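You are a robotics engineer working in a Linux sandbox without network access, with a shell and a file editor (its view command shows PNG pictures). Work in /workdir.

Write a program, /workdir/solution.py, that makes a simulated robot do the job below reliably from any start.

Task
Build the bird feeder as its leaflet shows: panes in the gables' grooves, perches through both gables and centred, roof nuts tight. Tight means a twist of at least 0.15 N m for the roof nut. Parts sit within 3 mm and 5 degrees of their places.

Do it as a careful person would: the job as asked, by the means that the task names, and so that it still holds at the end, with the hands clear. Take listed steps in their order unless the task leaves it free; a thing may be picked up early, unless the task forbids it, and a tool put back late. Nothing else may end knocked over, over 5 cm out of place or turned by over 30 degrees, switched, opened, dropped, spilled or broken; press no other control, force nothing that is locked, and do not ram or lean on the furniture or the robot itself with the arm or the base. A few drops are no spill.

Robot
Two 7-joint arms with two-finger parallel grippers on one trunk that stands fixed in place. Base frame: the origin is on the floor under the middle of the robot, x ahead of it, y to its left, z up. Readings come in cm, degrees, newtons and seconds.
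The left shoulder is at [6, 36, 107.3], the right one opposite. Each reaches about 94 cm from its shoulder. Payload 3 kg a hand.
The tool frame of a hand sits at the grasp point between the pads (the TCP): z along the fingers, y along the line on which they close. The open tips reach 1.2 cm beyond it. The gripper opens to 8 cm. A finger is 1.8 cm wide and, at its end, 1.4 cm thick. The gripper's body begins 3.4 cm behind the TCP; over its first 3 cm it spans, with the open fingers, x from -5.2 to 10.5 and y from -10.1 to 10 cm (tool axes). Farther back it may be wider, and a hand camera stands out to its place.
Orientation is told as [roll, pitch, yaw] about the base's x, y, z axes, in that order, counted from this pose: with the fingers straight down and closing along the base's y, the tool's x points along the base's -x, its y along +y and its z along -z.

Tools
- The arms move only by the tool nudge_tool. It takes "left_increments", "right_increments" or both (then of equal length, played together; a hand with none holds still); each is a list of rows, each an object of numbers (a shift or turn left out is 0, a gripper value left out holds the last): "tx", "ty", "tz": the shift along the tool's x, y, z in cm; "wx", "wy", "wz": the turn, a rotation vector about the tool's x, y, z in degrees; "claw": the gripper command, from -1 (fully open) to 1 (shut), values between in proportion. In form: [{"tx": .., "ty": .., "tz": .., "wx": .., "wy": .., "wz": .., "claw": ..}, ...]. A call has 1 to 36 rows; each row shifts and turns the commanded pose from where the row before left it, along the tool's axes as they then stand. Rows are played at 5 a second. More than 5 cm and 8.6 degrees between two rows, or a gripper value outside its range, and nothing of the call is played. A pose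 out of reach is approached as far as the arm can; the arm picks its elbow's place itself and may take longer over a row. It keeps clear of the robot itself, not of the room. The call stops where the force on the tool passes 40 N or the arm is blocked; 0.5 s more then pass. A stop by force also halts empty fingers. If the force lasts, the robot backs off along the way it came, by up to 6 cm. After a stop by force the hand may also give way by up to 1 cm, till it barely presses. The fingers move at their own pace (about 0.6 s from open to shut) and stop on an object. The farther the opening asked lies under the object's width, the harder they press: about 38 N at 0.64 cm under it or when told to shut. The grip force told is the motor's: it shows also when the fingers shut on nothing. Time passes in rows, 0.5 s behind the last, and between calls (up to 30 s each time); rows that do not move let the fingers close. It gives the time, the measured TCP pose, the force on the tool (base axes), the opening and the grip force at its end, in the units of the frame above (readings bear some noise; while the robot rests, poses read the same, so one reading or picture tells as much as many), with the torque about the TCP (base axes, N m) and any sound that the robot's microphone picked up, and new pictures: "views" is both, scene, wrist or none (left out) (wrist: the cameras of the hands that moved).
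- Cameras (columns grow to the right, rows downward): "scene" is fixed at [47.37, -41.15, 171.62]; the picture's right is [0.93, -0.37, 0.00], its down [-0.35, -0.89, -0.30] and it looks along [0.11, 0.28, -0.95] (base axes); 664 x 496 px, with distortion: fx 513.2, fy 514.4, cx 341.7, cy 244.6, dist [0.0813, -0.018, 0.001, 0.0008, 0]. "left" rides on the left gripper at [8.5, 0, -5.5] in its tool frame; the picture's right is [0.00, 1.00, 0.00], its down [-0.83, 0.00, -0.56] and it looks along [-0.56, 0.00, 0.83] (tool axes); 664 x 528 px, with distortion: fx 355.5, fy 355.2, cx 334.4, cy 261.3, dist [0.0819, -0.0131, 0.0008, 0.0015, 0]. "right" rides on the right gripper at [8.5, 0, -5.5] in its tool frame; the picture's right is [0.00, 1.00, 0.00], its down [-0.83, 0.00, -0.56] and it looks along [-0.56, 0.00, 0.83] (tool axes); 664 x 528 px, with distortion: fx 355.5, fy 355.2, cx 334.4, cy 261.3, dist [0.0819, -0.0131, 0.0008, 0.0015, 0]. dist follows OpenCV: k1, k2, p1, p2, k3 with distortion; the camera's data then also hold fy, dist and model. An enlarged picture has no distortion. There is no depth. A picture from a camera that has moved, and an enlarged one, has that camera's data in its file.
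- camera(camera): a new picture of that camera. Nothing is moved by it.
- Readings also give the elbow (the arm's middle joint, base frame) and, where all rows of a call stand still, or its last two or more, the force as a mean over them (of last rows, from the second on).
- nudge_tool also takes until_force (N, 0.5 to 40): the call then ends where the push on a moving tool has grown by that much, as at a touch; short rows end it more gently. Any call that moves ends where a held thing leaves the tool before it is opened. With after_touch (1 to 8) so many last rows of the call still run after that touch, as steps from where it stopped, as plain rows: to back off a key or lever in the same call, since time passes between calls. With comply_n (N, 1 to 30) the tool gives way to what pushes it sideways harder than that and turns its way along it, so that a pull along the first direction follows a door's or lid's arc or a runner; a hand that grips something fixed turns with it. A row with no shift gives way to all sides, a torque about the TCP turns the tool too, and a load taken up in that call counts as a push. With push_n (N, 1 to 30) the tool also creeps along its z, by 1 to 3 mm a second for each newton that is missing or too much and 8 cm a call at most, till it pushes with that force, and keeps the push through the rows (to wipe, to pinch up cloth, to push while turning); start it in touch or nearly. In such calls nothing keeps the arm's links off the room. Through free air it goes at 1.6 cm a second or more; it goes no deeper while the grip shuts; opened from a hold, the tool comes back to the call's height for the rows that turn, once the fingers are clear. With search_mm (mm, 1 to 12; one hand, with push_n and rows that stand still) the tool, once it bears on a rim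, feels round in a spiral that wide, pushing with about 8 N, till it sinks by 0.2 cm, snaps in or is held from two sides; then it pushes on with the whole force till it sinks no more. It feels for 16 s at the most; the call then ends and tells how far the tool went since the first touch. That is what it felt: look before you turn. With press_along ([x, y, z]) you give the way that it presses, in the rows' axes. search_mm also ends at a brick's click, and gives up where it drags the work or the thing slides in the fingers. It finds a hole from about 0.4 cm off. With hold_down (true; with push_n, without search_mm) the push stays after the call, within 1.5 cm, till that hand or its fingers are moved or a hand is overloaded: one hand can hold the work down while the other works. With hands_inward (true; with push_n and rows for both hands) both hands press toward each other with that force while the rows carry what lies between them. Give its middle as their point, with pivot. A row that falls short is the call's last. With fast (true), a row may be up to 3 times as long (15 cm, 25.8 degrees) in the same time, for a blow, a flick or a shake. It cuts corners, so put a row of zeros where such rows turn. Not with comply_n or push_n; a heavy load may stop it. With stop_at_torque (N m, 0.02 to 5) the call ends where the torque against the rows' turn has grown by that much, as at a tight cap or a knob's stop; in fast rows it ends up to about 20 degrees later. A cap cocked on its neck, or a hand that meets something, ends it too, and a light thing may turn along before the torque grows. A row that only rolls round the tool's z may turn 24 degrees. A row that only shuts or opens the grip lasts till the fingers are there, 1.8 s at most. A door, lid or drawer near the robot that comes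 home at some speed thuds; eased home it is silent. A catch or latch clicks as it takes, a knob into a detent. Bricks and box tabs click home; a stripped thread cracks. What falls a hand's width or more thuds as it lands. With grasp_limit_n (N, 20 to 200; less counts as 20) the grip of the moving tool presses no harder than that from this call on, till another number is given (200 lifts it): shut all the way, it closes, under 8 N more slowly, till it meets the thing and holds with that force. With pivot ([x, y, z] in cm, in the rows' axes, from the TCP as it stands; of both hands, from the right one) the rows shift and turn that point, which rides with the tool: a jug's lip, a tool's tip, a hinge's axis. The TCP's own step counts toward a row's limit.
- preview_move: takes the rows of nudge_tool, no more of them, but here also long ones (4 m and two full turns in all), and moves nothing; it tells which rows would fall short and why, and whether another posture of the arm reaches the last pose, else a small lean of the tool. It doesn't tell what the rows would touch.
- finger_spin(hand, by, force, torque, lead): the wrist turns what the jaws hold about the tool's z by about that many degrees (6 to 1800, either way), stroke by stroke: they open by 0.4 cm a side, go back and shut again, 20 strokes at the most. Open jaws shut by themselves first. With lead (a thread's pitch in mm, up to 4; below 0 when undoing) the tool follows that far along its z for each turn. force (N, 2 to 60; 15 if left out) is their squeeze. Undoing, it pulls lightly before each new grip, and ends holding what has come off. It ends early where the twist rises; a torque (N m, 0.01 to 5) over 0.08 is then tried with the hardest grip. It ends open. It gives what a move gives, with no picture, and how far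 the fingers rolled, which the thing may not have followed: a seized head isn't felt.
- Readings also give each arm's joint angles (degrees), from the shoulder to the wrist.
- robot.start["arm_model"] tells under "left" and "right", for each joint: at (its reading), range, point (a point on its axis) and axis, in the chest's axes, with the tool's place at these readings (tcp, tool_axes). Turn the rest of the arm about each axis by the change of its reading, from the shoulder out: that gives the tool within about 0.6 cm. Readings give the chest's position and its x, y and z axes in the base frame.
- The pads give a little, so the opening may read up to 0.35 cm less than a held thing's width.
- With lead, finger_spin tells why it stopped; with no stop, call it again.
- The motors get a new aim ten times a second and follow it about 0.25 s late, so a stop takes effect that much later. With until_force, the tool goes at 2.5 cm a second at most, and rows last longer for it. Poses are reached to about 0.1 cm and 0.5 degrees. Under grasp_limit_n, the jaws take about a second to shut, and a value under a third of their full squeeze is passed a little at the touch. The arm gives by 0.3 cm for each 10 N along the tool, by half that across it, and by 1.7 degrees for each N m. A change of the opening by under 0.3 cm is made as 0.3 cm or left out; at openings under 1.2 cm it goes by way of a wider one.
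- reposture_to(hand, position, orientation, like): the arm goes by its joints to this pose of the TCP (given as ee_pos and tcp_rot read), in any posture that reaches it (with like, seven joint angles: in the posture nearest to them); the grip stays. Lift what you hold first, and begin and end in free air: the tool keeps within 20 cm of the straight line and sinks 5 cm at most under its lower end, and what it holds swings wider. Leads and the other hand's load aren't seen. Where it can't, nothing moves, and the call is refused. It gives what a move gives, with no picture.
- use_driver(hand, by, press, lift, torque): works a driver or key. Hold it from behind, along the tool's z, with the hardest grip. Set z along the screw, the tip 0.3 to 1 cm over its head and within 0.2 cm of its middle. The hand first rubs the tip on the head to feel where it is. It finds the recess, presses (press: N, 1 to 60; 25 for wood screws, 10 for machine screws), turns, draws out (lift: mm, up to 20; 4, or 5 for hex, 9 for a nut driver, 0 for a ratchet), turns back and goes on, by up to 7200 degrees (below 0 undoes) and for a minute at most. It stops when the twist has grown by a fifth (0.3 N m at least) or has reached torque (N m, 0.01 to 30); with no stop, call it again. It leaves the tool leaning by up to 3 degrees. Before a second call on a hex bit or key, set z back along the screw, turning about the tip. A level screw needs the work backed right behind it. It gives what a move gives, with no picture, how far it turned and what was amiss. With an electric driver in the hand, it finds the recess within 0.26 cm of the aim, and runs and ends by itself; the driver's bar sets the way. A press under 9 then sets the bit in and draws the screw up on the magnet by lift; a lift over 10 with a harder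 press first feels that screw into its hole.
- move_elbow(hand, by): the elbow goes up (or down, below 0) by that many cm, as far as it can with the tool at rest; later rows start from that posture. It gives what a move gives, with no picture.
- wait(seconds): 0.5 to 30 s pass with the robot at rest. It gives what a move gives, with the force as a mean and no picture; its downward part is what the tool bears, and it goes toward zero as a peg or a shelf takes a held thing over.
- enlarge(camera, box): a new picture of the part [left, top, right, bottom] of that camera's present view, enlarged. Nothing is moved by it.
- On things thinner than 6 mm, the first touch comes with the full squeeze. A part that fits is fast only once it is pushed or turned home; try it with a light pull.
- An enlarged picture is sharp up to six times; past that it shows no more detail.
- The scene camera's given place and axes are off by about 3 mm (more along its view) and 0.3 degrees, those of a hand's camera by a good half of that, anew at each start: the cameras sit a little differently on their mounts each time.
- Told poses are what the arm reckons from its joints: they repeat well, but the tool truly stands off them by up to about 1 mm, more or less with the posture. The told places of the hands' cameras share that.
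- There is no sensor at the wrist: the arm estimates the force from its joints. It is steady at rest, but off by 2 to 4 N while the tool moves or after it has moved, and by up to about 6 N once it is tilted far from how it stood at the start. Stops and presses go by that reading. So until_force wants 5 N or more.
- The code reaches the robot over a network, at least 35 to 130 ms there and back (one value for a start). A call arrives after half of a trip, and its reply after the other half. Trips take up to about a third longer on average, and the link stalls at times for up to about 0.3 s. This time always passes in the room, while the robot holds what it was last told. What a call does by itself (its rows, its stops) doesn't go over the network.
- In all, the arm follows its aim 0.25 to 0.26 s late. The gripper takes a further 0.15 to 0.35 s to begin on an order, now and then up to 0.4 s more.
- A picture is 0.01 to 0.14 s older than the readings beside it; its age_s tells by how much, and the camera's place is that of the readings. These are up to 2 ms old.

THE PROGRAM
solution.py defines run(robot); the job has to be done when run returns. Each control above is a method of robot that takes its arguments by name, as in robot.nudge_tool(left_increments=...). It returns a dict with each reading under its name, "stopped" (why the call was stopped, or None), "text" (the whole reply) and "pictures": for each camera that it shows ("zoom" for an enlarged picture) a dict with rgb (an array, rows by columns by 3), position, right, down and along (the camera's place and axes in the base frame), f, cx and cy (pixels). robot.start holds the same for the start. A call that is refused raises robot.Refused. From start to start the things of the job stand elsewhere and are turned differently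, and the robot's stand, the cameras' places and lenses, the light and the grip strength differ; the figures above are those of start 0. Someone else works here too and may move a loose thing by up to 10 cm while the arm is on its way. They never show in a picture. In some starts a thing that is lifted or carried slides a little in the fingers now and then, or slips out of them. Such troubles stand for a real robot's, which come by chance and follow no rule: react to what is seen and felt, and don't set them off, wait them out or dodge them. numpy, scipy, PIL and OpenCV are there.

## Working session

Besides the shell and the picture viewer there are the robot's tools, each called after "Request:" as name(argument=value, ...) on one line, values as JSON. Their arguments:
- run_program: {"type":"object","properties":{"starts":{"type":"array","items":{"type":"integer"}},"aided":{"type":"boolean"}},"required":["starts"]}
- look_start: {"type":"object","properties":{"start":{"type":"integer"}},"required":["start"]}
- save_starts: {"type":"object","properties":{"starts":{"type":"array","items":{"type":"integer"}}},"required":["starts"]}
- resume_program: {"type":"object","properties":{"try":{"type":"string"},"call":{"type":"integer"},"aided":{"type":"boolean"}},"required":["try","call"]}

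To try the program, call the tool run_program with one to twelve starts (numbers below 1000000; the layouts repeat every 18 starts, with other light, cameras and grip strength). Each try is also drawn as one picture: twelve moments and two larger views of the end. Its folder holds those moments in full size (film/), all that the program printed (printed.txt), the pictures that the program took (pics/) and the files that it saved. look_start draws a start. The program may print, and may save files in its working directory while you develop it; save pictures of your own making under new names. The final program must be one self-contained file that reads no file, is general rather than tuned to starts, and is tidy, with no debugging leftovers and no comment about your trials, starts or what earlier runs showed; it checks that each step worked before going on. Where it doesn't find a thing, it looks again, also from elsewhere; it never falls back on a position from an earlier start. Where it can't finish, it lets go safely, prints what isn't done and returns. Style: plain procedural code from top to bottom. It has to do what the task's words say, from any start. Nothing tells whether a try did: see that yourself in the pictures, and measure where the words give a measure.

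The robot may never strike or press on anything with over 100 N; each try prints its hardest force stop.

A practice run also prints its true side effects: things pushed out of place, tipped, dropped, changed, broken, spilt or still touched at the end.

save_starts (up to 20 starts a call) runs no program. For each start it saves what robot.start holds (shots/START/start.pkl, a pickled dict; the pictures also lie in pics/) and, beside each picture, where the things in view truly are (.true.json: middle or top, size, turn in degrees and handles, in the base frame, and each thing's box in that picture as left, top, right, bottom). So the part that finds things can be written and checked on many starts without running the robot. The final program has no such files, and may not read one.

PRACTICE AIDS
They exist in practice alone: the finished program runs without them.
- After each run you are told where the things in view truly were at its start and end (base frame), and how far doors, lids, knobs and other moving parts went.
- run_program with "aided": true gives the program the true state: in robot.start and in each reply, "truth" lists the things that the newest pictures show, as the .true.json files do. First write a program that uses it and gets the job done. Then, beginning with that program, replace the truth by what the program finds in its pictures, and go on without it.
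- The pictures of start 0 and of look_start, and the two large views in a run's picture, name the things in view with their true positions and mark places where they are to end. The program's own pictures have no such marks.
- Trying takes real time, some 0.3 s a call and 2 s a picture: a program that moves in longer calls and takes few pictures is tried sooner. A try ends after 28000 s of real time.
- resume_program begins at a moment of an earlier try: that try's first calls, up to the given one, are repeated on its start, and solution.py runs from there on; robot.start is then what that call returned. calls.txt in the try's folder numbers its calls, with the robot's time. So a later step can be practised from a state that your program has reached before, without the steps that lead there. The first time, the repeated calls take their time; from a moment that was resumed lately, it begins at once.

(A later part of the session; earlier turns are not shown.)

```bash
cd /workdir && cat p/20_vision.py && cat t31.py off.py
```

```text
# ---------------------------------------------------------------- fitting shapes to pictures
# A body is a rigid group whose pose is sought: (names, pivot, spread). The spread tells how far it may be
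# off, as shifts along and turns about the pivot's axes.

def pixels(picture, local):
    """Where points that are given in the camera's frame lie in its picture."""
    return local[..., :2] / np.maximum(local[..., 2:], 0.5) * picture['f'] + (picture['cx'], picture['cy'])


def spots_of(picture, points):
    """Where points that are given in the base frame lie in a picture."""
    return pixels(picture, carry(inv(picture['pose']), points))


def project(picture, edges, to_camera):
    """Pixel, unit normal and place in the camera's frame of each edge sample."""
    local = carry(to_camera, edges[:, :3])
    along = edges[:, 3:6] @ np.swapaxes(to_camera[..., :3, :3], -1, -2)
    across = unit(np.cross(along, local))
    local = local + across * edges[:, 6:]
    return pixels(picture, local), unit(across[..., :2]), local


def inside(picture, spots, border=3):
    """Which spots lie within the picture."""
    height, width = picture['rgb'].shape[:2]
    return np.all((spots > border) & (spots < (width - 1 - border, height - 1 - border)), axis=-1)


def lookup(image, spots):
    """The image's values at the spots."""
    rows = np.clip(np.rint(spots[..., 1]), 0, image.shape[0] - 1).astype(int)
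    return image[rows, np.clip(np.rint(spots[..., 0]), 0, image.shape[1] - 1).astype(int)]


def behind(points, eye, pose, solids, margin):
    """Which points the convex solids, grown by the margin, hide from the eye."""
    back = inv(pose)
    points, eye = carry(back, points), carry(back, eye[None])
    hidden = np.zeros(len(points), bool)
    for planes in solids:
        height = points @ planes[:, :3].T + planes[:, 3] - margin
        rise = (eye - points) @ planes[:, :3].T + 1e-9
        cross = -height / rise
        hidden |= np.where(rise < 0, cross, 0).max(axis=1).clip(0) < np.where(rise > 0, cross, 1).min(axis=1).clip(0, 1)
    return hidden


def in_sight(picture, points, poses, name=None):
    """Which points of a thing, or of the table, are in the picture and hidden neither by a thing nor by a hand."""
    eye = picture['pose'][:3, 3]
    local = carry(inv(picture['pose']), points)
    seen = inside(picture, pixels(picture, local)) & (local[:, 2] > 2)
    blinds = [(pose, shape_of(other)['faces'], -0.02 if other == name else 0.02) for other, pose in poses.items()
              if name is None or kind_of(other) != 'pane']
    for blind in blinds + picture['blinds']:
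        seen[seen] = ~behind(points[seen], eye, *blind)
    return seen


def visible_edges(picture, name, poses):
    """Those edge samples of a thing that the picture should show."""
    edges = shape_of(name)['edges']
    local = project(picture, edges, inv(picture['pose']) @ poses[name])[2]
    steep = np.abs(np.sum(unit(local) * (edges[:, 3:6] @ (inv(picture['pose']) @ poses[name])[:3, :3].T), axis=1))
    return edges[in_sight(picture, carry(picture['pose'], local), poses, name) & (steep < 0.97)]


def moved_edges(edges, pose):
    return np.hstack([carry(pose, edges[:, :3]), edges[:, 3:6] @ pose[:3, :3].T, edges[:, 6:]])


def edge_field(picture, blur):
    """The direction of the picture's edges as a doubled angle, weak and strong ones alike."""
    gx, gy = (cv2.Sobel(picture['smooth'], cv2.CV_32F, *order, scale=1 / 8) for order in ((1, 0), (0, 1)))
    field = np.dstack([(gx * gx - gy * gy).sum(axis=2), (2 * gx * gy).sum(axis=2)])
    return cv2.GaussianBlur(field / (norm(field)[..., None] + 25), (0, 0), max(blur, 0.7))


def agreement(picture, edges, poses, blur):
    """How well the edges lie on the picture's for each of many poses; blur is in cm."""
    edges = edges[::len(edges) // 220 + 1]
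    spots, normal, local = project(picture, edges, inv(picture['pose']) @ poses)
    field = lookup(edge_field(picture, blur * picture['f'] / max(np.median(local[0, :, 2]), 5)), spots)
    nx, ny = normal[..., 0], normal[..., 1]
    alike = field[..., 0] * (nx * nx - ny * ny) + field[..., 1] * 2 * nx * ny
    return np.mean(alike * inside(picture, spots), axis=-1)


def rough_offset(pictures, body, poses):
    """The body's most likely offset, from random trials in a shrinking range."""
    names, pivot, spread = body
    views = [(p, np.vstack([moved_edges(visible_edges(p, n, poses), inv(pivot) @ poses[n]) for n in names]))
             for p in pictures]
    views = [(p, edges) for p, edges in views if len(edges) > 10]
    best = np.zeros((1, 6))
    for width, count in ((1, 900), (0.4, 450), (0.15, 300)) if views else ():
        trials = best[RANDOM.integers(len(best), size=count)] + RANDOM.normal(size=(count, 6)) * spread * width
        trials[:len(best)] = best
        moves = pivot @ frame(trials[:, :3], trials[:, 3:])
        score = sum(agreement(p, edges, moves, 0.03 + 0.2 * width * max(spread[:3])) * len(edges) ** 0.5
                    for p, edges in views)
        best = trials[np.argsort(-score * (1 - 0.005 * np.sum((trials / spread) ** 2, axis=1)))[:5]]
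    return best[0]


def aligned(picture, names, spread=0.25):
    """The picture with its camera shifted so that it shows the things where they are known to be."""
    body = names, frame(WORLD[names[0]][:3, 3]), np.repeat((spread, 0.01), 3)
    return dict(picture, pose=shifted(picture['pose'], -rough_offset([picture], body, WORLD)[:3]))


def nearest_edges(picture, spots, normal, reach):
    """For each spot the offset along its normal to the best edge within reach (pixels), and its strength."""
    steps = np.arange(-reach - 2, reach + 2.01, 0.5)
    profile = 0
    for aside in (-2, 0, 2):
        at = (spots + aside * normal[:, ::-1] * (1, -1))[:, None] + normal[:, None] * steps[:, None]
        profile = profile + cv2.remap(picture['smooth'], at.astype(np.float32), None, cv2.INTER_CUBIC,
                                      borderMode=cv2.BORDER_REPLICATE) / 3
    slope = norm(profile[:, 2:] - profile[:, :-2])
    before, here, after, steps = slope[:, :-2], slope[:, 1:-1], slope[:, 2:], steps[2:-2]
    merit = np.where((here >= before) & (here > after), np.sqrt(here) * np.exp(-1.5 * (steps / reach) ** 2), 0)
    pick = np.arange(len(spots)), merit.argmax(axis=1)
    bend = np.minimum(before[pick] - 2 * here[pick] + after[pick], -1e-6)
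    offset = steps[pick[1]] + np.clip(0.25 * (before[pick] - after[pick]) / bend, -0.5, 0.5)
    return offset, np.where(merit[pick] > 0, here[pick], 0)


def match_edges(picture, name, poses, reach):
    """A thing's visible edge samples with the picture's edge that each belongs to and its weight."""
    edges = visible_edges(picture, name, poses)
    if len(edges) < 3:
        return None
    spots, normal, local = project(picture, edges, inv(picture['pose']) @ poses[name])
    scale = picture['f'] / np.median(local[:, 2])
    offset, strength = nearest_edges(picture, spots, normal, max(reach * scale, 2))
    return {'edges': edges, 'spots': spots + normal * offset[:, None], 'normal': normal,
            'weight': np.clip((strength - 2) / 6, 0, 1),
            'hit': (np.abs(offset) < max(0.04 * scale, 0.9)) & (strength > 3.5)}


def fit(pictures, bodies, start=None, reaches=(0.25, 0.18, 0.12, 0.08, 0.08)):
    """Fits the bodies to the pictures; the camera of each station may be off by its picture's sway.

    Gives the poses of all things, the share of each thing's edges that was found, and the cameras' offsets.
    """
    start = dict(WORLD if start is None else start)
    bodies = [(names, pivot, np.array(spread, float)) for names, pivot, spread in bodies]
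    sways = {p['station']: p['sway'] for p in pictures}
    slots = {station: len(bodies) + i for i, station in enumerate(sways)}
    spread = np.concatenate([body[2] for body in bodies]
                            + [np.repeat(sway, 3) * (1, 1, 2, 1, 1, 1) for sway in sways.values()])
    offsets = np.zeros((len(spread) // 6, 6))
    offsets[:len(bodies)] = [rough_offset(pictures, body, start) for body in bodies]

    def placed():
        moves, poses = frame(offsets[:, :3], offsets[:, 3:]), dict(start)
        for move, (names, pivot, _) in zip(moves, bodies):
            poses.update({name: pivot @ move @ inv(pivot) @ start[name] for name in names})
        return poses, [dict(p, pose=p['pose'] @ moves[slots[p['station']]]) for p in pictures], moves

    for reach in reaches:
        poses, views, moves = placed()
        matches = [(v, b, name, match_edges(view, name, poses, reach))
                   for v, view in enumerate(views) for b, body in enumerate(bodies) for name in body[0]]
        matches = [match for match in matches if match[3]]
        for _ in range(3):
            poses, views, moves = placed()
            stiffness, pull = np.diag(spread ** -2), -offsets.ravel() / spread ** 2
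            for v, b, name, match in matches:
                to_camera = inv(views[v]['pose'])
                spots, _, local = project(views[v], match['edges'], to_camera @ poses[name])
                miss = np.sum((match['spots'] - spots) * match['normal'], axis=1) * local[:, 2] / views[v]['f']
                way = np.column_stack([match['normal'], -np.sum(match['normal'] * local[:, :2], axis=1) / local[:, 2]])
                axes = to_camera @ bodies[b][1] @ moves[b]
                lever = np.radians(np.cross(local - axes[:3, 3], way))
                change = np.zeros((len(miss),) + offsets.shape)
                change[:, b] = np.hstack([way @ axes[:3, :3], lever @ axes[:3, :3]])
                change[:, slots[views[v]['station']]] = -np.hstack([way, np.radians(np.cross(local, way))])
                change = change.reshape(len(miss), -1)
                weight = match['weight'] / (1 + (miss / (reach / 4)) ** 2) / 0.05 ** 2
                stiffness += change.T @ (change * weight[:, None])
                pull += change.T @ (miss * weight)
            offsets += np.linalg.solve(stiffness, pull).reshape(-1, 6)
    poses, views, moves = placed()
    found = {}
    for name in (name for body in bodies for name in body[0]):
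        hits = np.concatenate([[]] + [match['hit'] for _, _, other, match in matches if other == name])
        found[name] = hits.sum() / max(len(hits), 30)
    return poses, found, {station: moves[slot] for station, slot in slots.items()}


def surest_fit(pictures, name, pivot, spreads, others):
    """Fits a part beside a body of other things, with ever wider spreads while many of its edges stay unfound."""
    best = None
    for spread in spreads:
        result = fit(pictures, [([name], pivot, spread), others])
        best = result if best is None or result[1][name] > best[1][name] + 0.03 else best
        if best[1][name] > 0.9:
            break
    return best


# ---------------------------------------------------------------- finding things on the table

CELL = 0.5
GRID = np.stack(np.meshgrid(np.arange(38, 104, CELL), np.arange(-72, 36, CELL), [TABLE], indexing='ij'), -1)[:, :, 0]

# Hue against the table's, as the logarithms of red and of blue over green.
HUES = {'floor': (0.34, -0.53), 'ramp': (0.37, -0.6), 'gable': (0.37, -0.57), 'perch': (0.42, -0.5),
        'roof': (0.8, -0.35), 'bar': (0.14, -0.21), 'nut': (0.28, -0.85), 'fence': (-0.2, -0.07),
        'pane': (0, -0.2), 'rack': (0.15, -0.32), 'rest': (0.18, -0.32)}


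def with_colours(picture):
    """The picture with the hue and the brightness of each pixel against those of the table in that camera."""
    level = np.log(picture['smooth'] + 8)
    colour = np.dstack([level[..., [0, 2]] - level[..., [1]], level.mean(axis=2)])
    if picture['hand'] not in TINT:
        spots = spots_of(picture, GRID.reshape(-1, 3))
        samples = lookup(colour, spots[inside(picture, spots)])
        blueness = samples[:, 1] - samples[:, 0]
        TINT[picture['hand']] = np.median(samples[blueness > np.percentile(blueness, 95) - 0.1], axis=0)
    colour -= TINT[picture['hand']]
    return dict(picture, hue=colour[..., :2], light=colour[..., 2])


def map_table(pictures):
    """Notes the outline of the table top."""
    bare = np.zeros(GRID.shape[:2], np.uint8)
    for picture in pictures:
        spots = spots_of(picture, GRID)
        bare |= inside(picture, spots) & (norm(lookup(picture['hue'], spots)) < 0.1)
    count, labels, stats, _ = cv2.connectedComponentsWithStats(cv2.morphologyEx(bare, cv2.MORPH_OPEN, np.ones((3, 3))))
    if count < 2 or stats[1:, 4].max() < 1500:
        raise Trouble('the table is not seen')
    top = np.zeros_like(bare)
    cv2.fillConvexPoly(top, cv2.convexHull(cv2.findNonZero(np.uint8(labels == 1 + stats[1:, 4].argmax()))), 1)
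    STATE['top'] = top > 0
    STATE['rim'] = cv2.distanceTransform(top, cv2.DIST_L2, 5) * CELL


def map_clutter(pictures):
    """Notes what stands on the table and has no part in the job, and the leaflets that lean behind it."""
    bare, covered = np.zeros((2,) + GRID.shape[:2], bool)
    for picture in pictures:
        seen = in_sight(picture, GRID.reshape(-1, 3), WORLD).reshape(bare.shape)
        plain = norm(lookup(picture['hue'], spots_of(picture, GRID))) < 0.13
        bare |= seen & plain
        covered |= seen & ~plain
    clutter = cv2.morphologyEx(np.uint8(covered & ~bare & (STATE['rim'] > 1)), cv2.MORPH_OPEN, np.ones((6, 6))) > 0
    clutter = [GRID[::2, ::2][clutter[::2, ::2]] + (0, 0, z) for z in (0.5, 3, 5.5, 8.3)]
    back_edge = GRID[np.nonzero(STATE['top'])[0].max(), ::3]
    STATE['clutter'] = np.vstack(clutter + [back_edge + (0.5 + 0.45 * z, 0, z) for z in np.arange(0, 30, 1.5)])


def colour_map(picture, name):
    """How well each pixel's hue suits the thing; what belongs to known things, or has not changed, counts less."""
    suits = np.exp(-np.sum((np.maximum(picture['hue'], -0.9) - HUES[kind_of(name)]) ** 2, axis=-1) / 0.16 ** 2)
    if name == 'bar':       # grey like the leaflet's paper, but dark
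        suits *= picture['light'] < 0.2
    taken = np.zeros(suits.shape, np.uint8)
    for other, pose in WORLD.items():
        corners = shape_of(other)['corners'][:8 if other == 'floor' else None]
        spots = spots_of(picture, carry(pose, corners))
        if norm(np.subtract(HUES[kind_of(other)], HUES[kind_of(name)])) < 0.3:
            cv2.fillConvexPoly(taken, cv2.convexHull(np.rint(spots).astype(np.int32)), 1)
    changed = picture.get('changed', 0)
    suits = np.maximum(suits * np.where(taken, 0.25, 1), changed * (0.3 + 0.7 * suits))
    for corners in picture['fingers']:
        cv2.fillConvexPoly(suits, cv2.convexHull(np.rint(pixels(picture, corners)).astype(np.int32)), 0)
    return np.pad(suits[1:-1, 1:-1], 1).astype(np.float32)


def likely_poses(group, pictures):
    """The best few poses for a group, each with the share of it that has the right hue there.

    The group maps names to poses in a frame that lies on the table top.
    """
    above = {'pose': raised(DOWN, 200), 'f': 1, 'cx': 9, 'cy': 9, 'rgb': np.zeros((19, 19)), 'blinds': []}
    edges = np.vstack([moved_edges(visible_edges(above, name, group), pose) for name, pose in group.items()])
    marks = {}
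    for name, pose in group.items():
        cloud = cloud_of(name, pose)
        cloud = cloud[in_sight(above, cloud, group, name) & (cloud[:, 2] < (8 if len(group) == 1 else 16))]
        if len(cloud) > 5:
            middle = pose[:3, 3] if kind_of(name) == 'perch' else cloud.mean(axis=0)
            marks[name] = (0.85 * cloud + 0.15 * middle)[RANDOM.permutation(len(cloud))[:max(36 // len(group), 6)]]
    every = np.vstack(list(marks.values()))
    stride = 1 if np.ptp(every[:, :2], axis=0).min() < 6 else 2
    cells = GRID[::stride, ::stride][STATE['rim'][::stride, ::stride] > 0.9]
    turns = yawed(np.arange(0, 360, np.clip(25 * stride / np.abs(every[:, :2]).max(), 4, 30)))
    found = []
    for picture in pictures:
        suits = {name: colour_map(picture, name) for name in marks}
        wide = cv2.dilate(np.max(list(suits.values()), axis=0), np.ones((int(picture['f'] / 25) | 1,) * 2))
        near = cells[lookup(wide, spots_of(picture, cells + (0, 0, every[:, 2].mean()))) > 0.3]
        if not len(near):
            continue
        centres, colour = carry(inv(picture['pose']), near)[:, None], np.zeros((len(turns), len(near)))
        for (i, turn), (name, some) in itertools.product(enumerate(turns), marks.items()):
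            spots = pixels(picture, centres + carry(turn, some) @ picture['pose'][:3, :3])
            colour[i] += lookup(suits[name], spots).sum(axis=1) / len(every)
        best = np.unravel_index(np.argsort(-colour, axis=None)[:4000], colour.shape)
        poses = frame(near[best[1]]) @ turns[best[0]]
        found += zip(agreement(picture, edges, poses, 0.2 * stride) * (0.2 + colour[best]), colour[best], poses)
    found.sort(key=lambda entry: -entry[0])
    chosen = []
    for score, colour, pose in found[:2000]:
        if len(chosen) < 4 and score > 0.5 * found[0][0] and all(apart(pose, other)[0] > 1.2 for _, other in chosen):
            chosen.append((colour, pose))
    return chosen


def changes(picture, before):
    """How much each pixel differs from an earlier picture that was taken from the same place."""
    square = np.array([(x, y, TABLE) for x in (55, 85) for y in (-40, 10)])
    warp = cv2.getPerspectiveTransform(*(np.float32(spots_of(p, square)) for p in (before, picture)))
    old, new = (np.dstack([p['hue'], 0.4 * p['light']]).astype(np.float32) for p in (before, picture))
    old = cv2.warpPerspective(old, warp, old.shape[1::-1], borderMode=cv2.BORDER_REPLICATE)
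    difference = cv2.morphologyEx(norm(new - old), cv2.MORPH_OPEN, np.ones((4, 4)))
    return np.clip(difference / 0.1 - 0.5, 0, 1)


def changed_places(name, pictures):
    """Points over the table where something like the part has newly appeared."""
    points = np.vstack([GRID[::2, ::2][STATE['top'][::2, ::2]] + (0, 0, z) for z in (0.5, 2, 4, 7)])
    blur, votes = 1 + 1.5 * np.median(np.ptp(shape_of(name)['corners'], axis=0)), np.zeros(len(points))
    for picture in pictures:
        spots = spots_of(picture, points)
        votes += lookup(cv2.GaussianBlur(colour_map(picture, name) * picture.get('changed', 0), (0, 0), blur), spots)
    return points[votes > max(0.5 * votes.max(), 0.15)]


def any_way_up(name, places, count=6000):
    """Random poses of a part with its middle at one of the places."""
    turns = Rotation.random(count, RANDOM).as_rotvec(degrees=True)
    return frame(places[RANDOM.integers(len(places), size=count)], turns) @ frame(-shape_of(name)['middle'])


def improved(name, pictures, poses):
    """The best few poses of a part that come of improving the better of many guesses in ever smaller steps."""
    shape = shape_of(name)
    centre, size = frame(shape['middle']), np.ptp(shape['corners'], axis=0).max()
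    marks = 0.85 * shape['cloud'][RANDOM.integers(len(shape['cloud']), size=40)] + 0.15 * shape['middle']
    edges, maps = shape['edges'][::len(shape['edges']) // 90 + 1], [colour_map(picture, name) for picture in pictures]

    def merit(poses, blur):
        poses[:, 2, 3] -= np.minimum(lowest(name, poses), 0)
        total = 0
        for picture, suits in zip(pictures, maps):
            local = carry(inv(picture['pose']) @ poses, marks)
            spots = pixels(picture, local)
            depth = local[..., 2:].mean(axis=1, keepdims=True)
            spread = (spots - spots.mean(axis=1, keepdims=True)) * depth / picture['f']
            area = np.abs(np.linalg.det(np.swapaxes(spread, 1, 2) @ spread)) ** 0.2
            total += area * (0.15 + lookup(suits, spots).mean(axis=1)) * (0.05 + agreement(picture, edges, poses, blur))
        return total

    score = merit(poses, 0.05 * size)
    for keep, width in ((100, 1), (70, 0.7), (50, 0.5), (35, 0.35), (25, 0.25), (16, 0.15), (12, 0.1), (8, 0.05)):
        steps = RANDOM.normal(size=(keep, 3000 // keep, 6)) * width * RANDOM.uniform(0.3, 1, (keep, 3000 // keep, 1))
        steps[:, 0] = 0
        steps = frame(steps.reshape(-1, 6)[:, :3] * (0.3 + size / 10), steps.reshape(-1, 6)[:, 3:] * 22)
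        trials = np.repeat(poses[np.argsort(-score)[:keep]], 3000 // keep, axis=0) @ centre @ steps @ inv(centre)
        scores = merit(trials, 0.04 + 0.04 * size * width).reshape(keep, -1)
        poses, score = trials.reshape(keep, -1, 4, 4)[np.arange(keep), scores.argmax(axis=1)], scores.max(axis=1)
    return list(poses[np.argsort(-score)[:3]])


def ranked_fits(name, pictures, guesses):
    """Fits a part from each guess; gives the poses with the shares of its edges found, the most fitting first."""
    maps, results = [colour_map(picture, name) for picture in pictures], []
    for guess in guesses:
        body = [name], middle_of(name, guess), (0.2, 0.2, 0.2, 2, 2, 2)
        poses, found, sways = fit(pictures, [body], {**WORLD, name: guess})
        cloud, hits, colours = cloud_of(name, poses[name]), [[]], [[0]]
        for picture, suits in zip(pictures, maps):
            view = dict(picture, pose=picture['pose'] @ sways[picture['station']])
            match = match_edges(view, name, poses, 0.08)
            hits.append(match['hit'] * (1 + match['weight']) - 1 if match else [])
            colours.append(lookup(suits, spots_of(view, cloud[in_sight(view, cloud, poses, name)])))
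        colour = np.concatenate(colours).mean()
        results.append((np.concatenate(hits).sum() * (0.3 + colour), found[name] * (colour > 0.2), poses[name]))
    return [(pose, share) for _, share, pose in sorted(results, key=lambda result: -result[0])]
from off import *
import glob
for run in sorted(glob.glob('runs/*_start*/state_gable2.pkl')):
    n=int(run.split('start')[1].split('/')[0])
    if n%18 not in (16,) : continue
    try: load(run)
    except Exception as e: print(run,e); continue
    g=[x for x in ('gable 1','gable 2') if x not in SEATED]
    name=g[0]; w=usual_ways(name); c=plan_seat(name,w)
    print(run, WORLD[name][:3,3], round(yaw_of(WORLD[name])), 'site',WORLD['floor'][:2,3], 'seated', [SEATED[x][0,3] for x in SEATED if 'gable' in x], len(w), c and (c['hand'],round(c['cost'],1)))
    for x in w[:6]: print('    ',x['hand'],round(x['cost'],1),x['grip'][:3,3],*map(np.round,lean_and_yaw(WORLD[name]@x['take'])),np.round(posture(x['hand'],WORLD[name]@x['take']),1))
# offline helper: load a state checkpoint into core
import pickle, numpy as np, importlib, core
from core import *
np.set_printoptions(precision=2, suppress=True, linewidth=200)
def load(path):
    d=pickle.load(open(path,'rb')); st=pickle.load(open('/workdir/shots/0/start.pkl','rb'))
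    STATE.clear();STATE.update(d['STATE'],reading=st)
    for k in ('MOUNT','WORLD','SEATED','HELD','STORED','TINT','GAPS','LOST','BEFORE'):
        getattr(core,k).clear(); getattr(core,k).update(d.get(k,{}))
    return d
def load_fit(path):
    pics,bodies,start=pickle.load(open(path,'rb'))
    for p in pics: p['smooth']=cv2.GaussianBlur(p['rgb'].astype(np.float32),(0,0),0.9)
    return pics,bodies,start
def load_drop(path):
    d=load(path)
    for k in ('before','after'):
        for p in d[k]: p['smooth']=cv2.GaussianBlur(p['rgb'].astype(np.float32),(0,0),0.9)
        d[k]=[with_colours(dict(p,hand=p['station'][0])) for p in d[k]]
    return d
```

```bash
cd /workdir && cat p/tail.py && cat mk.py && cat ed.py && cat xr.py
```

```text
# ======== development only ========
import sys as _sys, pickle as _pk, time as _time, traceback as _tb
np.set_printoptions(precision=2, suppress=True, linewidth=220)
_N = {'fit': 0, 'call': 0}
_BRIEF = []
import builtins as _bi
def print(*a, **k):
    line = ' '.join(map(str, a))
    if 'stopped on its way' not in line and any(w in line for w in ('!', 'FIND', 'EXC', 'trying', 'giving', 'tight', 'cpu', 'not done', 'Not done')) and len(line) < 600: _bi.print(line[:200])
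    with open('log.txt', 'a') as f: f.write(line + '\n')
def _t(): return f"[{STATE['reading']['t']:.0f}s c{_N['call']}]"
def _p(T): return f"{T[:3,3]} {rotation_of(T)}"
def _wrap(name, after=None, before=None):
    f = globals()[name]
    def g(*a, **k):
        c = before(*a, **k) if before else None
        r = f(*a, **k)
        if after: after(r, c, *a, **k)
        return r
    globals()[name] = g
def _overlay(pic, names, poses, sways):
    im = np.zeros((528, 664, 3), np.uint8); h, w = pic['rgb'].shape[:2]; im[:h, :w] = pic['rgb'][:528, :664, ::-1]
    v = dict(pic, pose=pic['pose'] @ sways[pic['station']])
    for n in names:
        m = match_edges(v, n, poses, .08)
        if m:
            for u, ok in zip(project(v, m['edges'], inv(v['pose']) @ poses[n])[0], m['hit']):
                cv2.circle(im, (int(round(u[0])), int(round(u[1]))), 1, (0, 255, 0) if ok else (0, 0, 255), -1)
    return im
def _fit_after(r, c, pictures, bodies, start=None, reaches=None):
    poses, found, sways = r; st = WORLD if start is None else start
    if start is not None and 'hue' in pictures[0] and _N.get('quiet', 1): return
    _N['fit'] += 1
    print(_t(), f"  fit{_N['fit']}", ' | '.join(f"{b[0][0]} q{found[b[0][0]]:.2f} d{_p(inv(b[1]) @ poses[b[0][0]] @ inv(st[b[0][0]]) @ b[1])}" for b in bodies),
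          'sway', *[f"{np.linalg.norm(s[:3,3]):.2f}/{np.linalg.norm(rotation_of(s)):.2f}" for s in sways.values()])
    cv2.imwrite(f"fit{_N['fit']:03d}.jpg", np.hstack([_overlay(p, [n for b in bodies for n in b[0]], poses, sways) for p in pictures]))
    _pk.dump(([{k: v for k, v in p.items() if k not in ('smooth', 'hue', 'light')} for p in pictures], bodies, dict(st)), open(f"fit{_N['fit']:03d}.pkl", 'wb'))
def _call_after(r, c, control, **k):
    _N['call'] += 1
    _N['grip'] = max(_N.get('grip', 0), reading('left', 'grasp_force'), reading('right', 'grasp_force'))
    if 'truth' in r: _N['truth'] = r['truth']
    heard = [l for l in r['text'].split('\n') if 'heard' in l or 'short' in l or 'slip' in l]
    if k.get('stop_at_torque') and not heard:
        h = 'left' if 'left_increments' in k else 'right'
        _N['spin'] = _N.get('spin', '') + (('T' if r['stopped'] else '.') if k['stop_at_torque'] < 0.3 else ('S' if r['stopped'] else '-'))
    elif r.get('stopped') and k.get('until_force') == 9:
        h = 'left' if 'left_increments' in k else 'right'; g = [m[-1] for m in MISSED.values() if m]
        print(_t(), '  ! touch', reading(h, 'ee_pos'), 'F', reading(h, 'force'), 'M', reading(h, 'wrist_torque'), [(inv(x) @ tool(h))[:3, 3] for x in g])
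    elif (r.get('stopped') and not k.get('until_force')) or heard and r.get('stopped'): print(_t(), '  !', str(r.get('stopped'))[:62], [h[-90:] for h in heard] or '', *[(reading(h, 'ee_pos'), reading(h, 'finger_gap'), HELD.get(h, '-')[0]) for h in HANDS if f'{h}_increments' in k])
def _mark(label):
    def b(*a, **k):
        print(_t(), label, *[x for x in a if isinstance(x, str)])
    return b
def _dump(tag):
    _pk.dump(dict(STATE={k: v for k, v in STATE.items() if k not in ('robot', 'reading', 'errand')}, MOUNT=MOUNT, TINT=TINT, GAPS=GAPS, LOST=LOST, BEFORE={k: {a: b for a, b in v.items() if a not in ('smooth', 'changed')} for k, v in BEFORE.items() if tag.startswith('slip')}, WORLD=WORLD, SEATED=SEATED, HELD=HELD, STORED=STORED, call=_N['call'], step=_N.get('step', tag)), open(f"state_{tag.replace(' ','')}.pkl", 'wb'))
_wrap('raise_elbow', lambda r, c, h: abs(c[2]) > 30 and print(_t(), '  elbow', h, np.round(c), np.round(reading(h, 'joint angles'))), lambda h: reading(h, 'joint angles'))
_wrap('choose_site', None, lambda: _dump('site'))
def _checkpoint(step, *a):
    a = a or (step.__name__,)
    print(_t(), '==', *a); _N['step'] = a[0]
    _N.setdefault('done', []).append(a[0])
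    if _N['done'].count(a[0]) == 1: _dump(a[0])
_wrap('fit', _fit_after); _wrap('call', _call_after)
def _find_after(r, c, g, pics):
    n = next(iter(g))
    if 1:
        print(_t(), 'FIND' if c is not None or not r or _N['call'] > 12 else 'first', n, None if c is None else c[:2, 3], '->', (WORLD[n][:2, 3], round(yaw_of(WORLD[n]))) if r else None)
        if c is not None or not r or _N['call'] > 12 or n == 'bar': _pk.dump(([{k: v for k, v in p.items() if k not in ('smooth', 'hue', 'light')} for p in pics], g, dict(WORLD), c, {k: v for k, v in STATE.items() if k not in ('robot', 'reading', 'errand')}), open(f"find{_N['call']}_{n.replace(' ', '')}.pkl", 'wb'))
_wrap('find', _find_after, lambda g, p: WORLD.get(next(iter(g))))
def _still_after(r, c, g, *a):
    if 'top' in STATE: _N.setdefault('shares', {}).setdefault(kind_of(next(iter(g))), []).append(round(float(r[0]), 2))
_wrap('try_pose', _still_after)
_wrap('likely_poses', lambda r, c, g, p: print(_t(), '  cand', next(iter(g)), [(round(float(k), 2), q[:2, 3]) for k, q in r]))
_travel = travel
def travel(hand, goal, *a, **k):
    try: _travel(hand, goal, *a, **k)
    finally:
        d = apart(tool(hand), goal)
        if (d[0] > .6 or d[1] > 2.5) and (hand not in HELD or holding(hand)): print(_t(), '  ! off goal', hand, goal[:3, 3], *map(np.round, lean_and_yaw(goal)), 'by', np.array(d), 'joints', np.round(reading(hand, 'joint angles')), 'pred', np.round(posture(hand, goal))); print(STATE['reading']['text'][:500].replace('\n', ' ').ljust(600))
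_wrap('choose_site', lambda r, c: print(_t(), 'site', _p(r)))
_wrap('calibrate', lambda r, c, h: print(_t(), 'mount', h, _p(MOUNT[h])))
_wrap('shut_on', lambda r, c, h, *a: r or print(_t(), '  ! shut', reading(h, 'finger_gap'), GAPS[h]))
_wrap('take', lambda r, c, n, ch: print(_t(), '  took', n, 'gap', reading(ch['hand'], 'finger_gap'), reading(ch['hand'], 'grasp_force')),
      lambda n, ch: print(_t(), 'take', n, ch['hand'], f"cost {ch['cost']:.1f}", 'grip', ch['grip'][:3, 3], 'lean/yaw', *[np.round(x) for x in lean_and_yaw(WORLD[n] @ ch['take'])], 'stretch/q7', np.round(posture(ch['hand'], WORLD[n] @ ch['take']), 1)[[0, 2]]))
_wrap('put_down', lambda r, c, h, p: print(_t(), '  put', _p(p)))
_wrap('slide_home', lambda r, c, h, s: print(_t(), f'  slid: left {r:.2f}', 'F', reading(h, 'force'), 'off', (inv(WORLD['floor'] @ s) @ WORLD[HELD[h][0]])[:3, 3], 'q', np.round(reading(h, 'joint angles')), f"pred {posture(h, tool(h))[2]:.0f}"))
_wrap('off_seat', lambda r, c, n: print(_t(), '  seat', n, _p(r)))
_wrap('do', None, _checkpoint)
_wrap('dragged', lambda r, c, *a: _N.update(spin=_N.get('spin', '') + ('D%d' % (c - yaw_of(WORLD['floor'])) if r else '')), lambda *a: yaw_of(WORLD['floor']))
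_wrap('tighten', lambda r, c, n: print(_t(), '  tight', _N.pop('spin').lstrip('-'), _N.get('grip')))
_run = run
def run(robot):
    t0 = _time.process_time()
    try:
        _run(robot) if not _RESUME else _resume(robot)
    except Exception:
        print('EXC', [f'{f.name}:{f.lineno}' for f in _tb.extract_tb(_sys.exc_info()[2]) if f.name != 'g'], repr(_sys.exc_info()[1]))
    print('shares', _N.get('shares'))
    print('cpu', round(_time.process_time() - t0), 'end', _t())
def _resume(robot):
    d = _pk.loads(_RESUME)
    STATE.update(d['STATE'], robot=robot, reading=dict(d['start'], **robot.start)); _N['call'] = d['call']
    robot.start.setdefault('pictures', {}).update(d['start']['pictures'])
    for k in ('MOUNT', 'WORLD', 'SEATED', 'HELD', 'STORED', 'TINT', 'GAPS', 'LOST', 'BEFORE', 'MISSED'): globals()[k].update(d.get(k, {}))
    try: print('Not done', assemble(_STEPS or (STEPS[STEPS.index(d['step']):] + LAST_CHECKS)[:_COUNT]))
    finally: withdraw()
_RESUME = None
_COUNT = 99
_STEPS = None
_DROP = {}
_play = play
def play(hand, poses, opening=None, **options):
    name = HELD.get(hand, (None,))[0]
    if name in _DROP and _sys._getframe(1).f_code.co_name == 'travel':
        k = max(1, min(int(_DROP.pop(name) * min(len(poses) - 6, 27)), len(poses) - 4)); rows = []
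        for before, after in zip([tool(hand)] + poses, poses[:k + 3]):
            step = inv(before) @ after
            rows.append(dict(zip(('tx', 'ty', 'tz', 'wx', 'wy', 'wz'), map(float, np.concatenate([step[:3, 3], rotation_of(step)])))))
        rows[k]['claw'] = max(-1, 1 - (reading(hand, 'finger_gap') + 1.2) / 4)
        call('nudge_tool', **{f'{hand}_increments': rows}); call('wait', seconds=0.5)
        print(_t(), '! DROP', name, 'row', k, 'of', len(poses), 'at', reading(hand, 'ee_pos'))
        set_opening(hand, 0); GAPS[hand] = (0, 0)
        return True
    return _play(hand, poses, opening, **options)
def _slim(pics): return [{k: v for k, v in p.items() if k not in ('smooth', 'hue', 'light')} for p in pics]

def _recover_after(r, c):
    if set(LOST) - c: _dump(f"slip{_N['call']}")
_wrap('recover', _recover_after, lambda: set(LOST))
def _best_after(r, c, name, pictures, guesses):
    if not r: return
    _N['fit'] += 1; pose, share = r[0]; tag = f"best{_N['fit']:03d}"
    print(_t(), ' ', tag, name, f'share {share:.2f}', middle_of(name, pose)[:3, 3], 'z', pose[:3, 2], 'y', pose[:3, 1], f'low {lowest(name, pose):.2f}', 'others', np.array([s for _, s in r[1:]]))
    cv2.imwrite(tag + '.jpg', np.hstack([_overlay(p, [name], {**WORLD, name: pose}, {p['station']: np.eye(4)}) for p in pictures]))
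    _pk.dump((name, _slim(pictures), np.array(guesses), dict(WORLD), TINT), open(tag + '.pkl', 'wb'))
_wrap('ranked_fits', _best_after)
_wrap('next_grip', lambda r, c, *a: r and HELD and print(_t(), '  next grip', r['hand'], 'seat' in r, r['take'][:3, 3], r['take'][:3, 2], f"cost {r['cost']:.1f}"))
_wrap('meeting', lambda r, c, h, t: print(_t(), '  meeting', r[:3, 3], [(np.round(lean_and_yaw(p)[0]), round(lean_and_yaw(p)[1]), np.round(posture(x, p))) for x, p in ((h, r @ inv(HELD[h][1])), (OTHER[h], r @ t))]))
_wrap('look_at_held', lambda r, c, h: print(_t(), '  held off', np.array(r), 'gap', reading(h, 'finger_gap')))
_wrap('drag', lambda r, c, n: print(_t(), '! dragged', r, n, WORLD[n][:3, 3] - c[:3, 3]), lambda n: WORLD[n])
_wrap('other_ways', lambda r, c, n: print(_t(), '  other ways', n, len(r), f'{_time.process_time() - c:.1f}s'), lambda n: _time.process_time())

_wrap('centre_perch', None, lambda n, p: print(_t(), '  centre', n, _p(inv(WORLD[n]) @ p)))
_wrap('pushes_feeder', lambda r, c, *a: r and print(_t(), '! pushes feeder'))
import sys,glob,pickle
core=''.join(open(f).read() for f in sorted(glob.glob('/workdir/p/[0-9]*.py')))
open('/workdir/core.py','w').write(core)
out=core
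if 'final' not in sys.argv:
    out+=open('/workdir/p/tail.py').read()
    for a in sys.argv[1:]:
        if a.endswith('.pkl'):
            d=pickle.load(open(a,'rb'));st=pickle.load(open('/workdir/shots/0/start.pkl','rb'))
            for p in st['pictures'].values(): p['rgb']=p['rgb'][...,:0]
            d['start']={k:st[k] for k in ('pictures','chest position')};out+=f'_RESUME = {pickle.dumps(d)!r}\n';print('resume at call',d['call'],d['step'])
        elif a.endswith('.py'): out+=open(a).read()
open('/workdir/solution.py','w').write(out)
compile(out,'s','exec');print(len(core.split('\n')),'lines')
G,V,M,J,T=('p/10_geometry.py','p/20_vision.py','p/30_motion.py','p/40_job.py','p/tail.py')
def sub(path, old, new, count=1):
    s=open(path).read(); assert s.count(old)>=1, old; open(path,'w').write(s.replace(old,new,count))
def between(path, a, b, new):
    s=open(path).read(); i=s.index(a); j=s.index(b,i) if b else len(s); open(path,'w').write(s[:i]+new+s[j:])
_STEPS=['roof','perch 2']; TRIES=6
```

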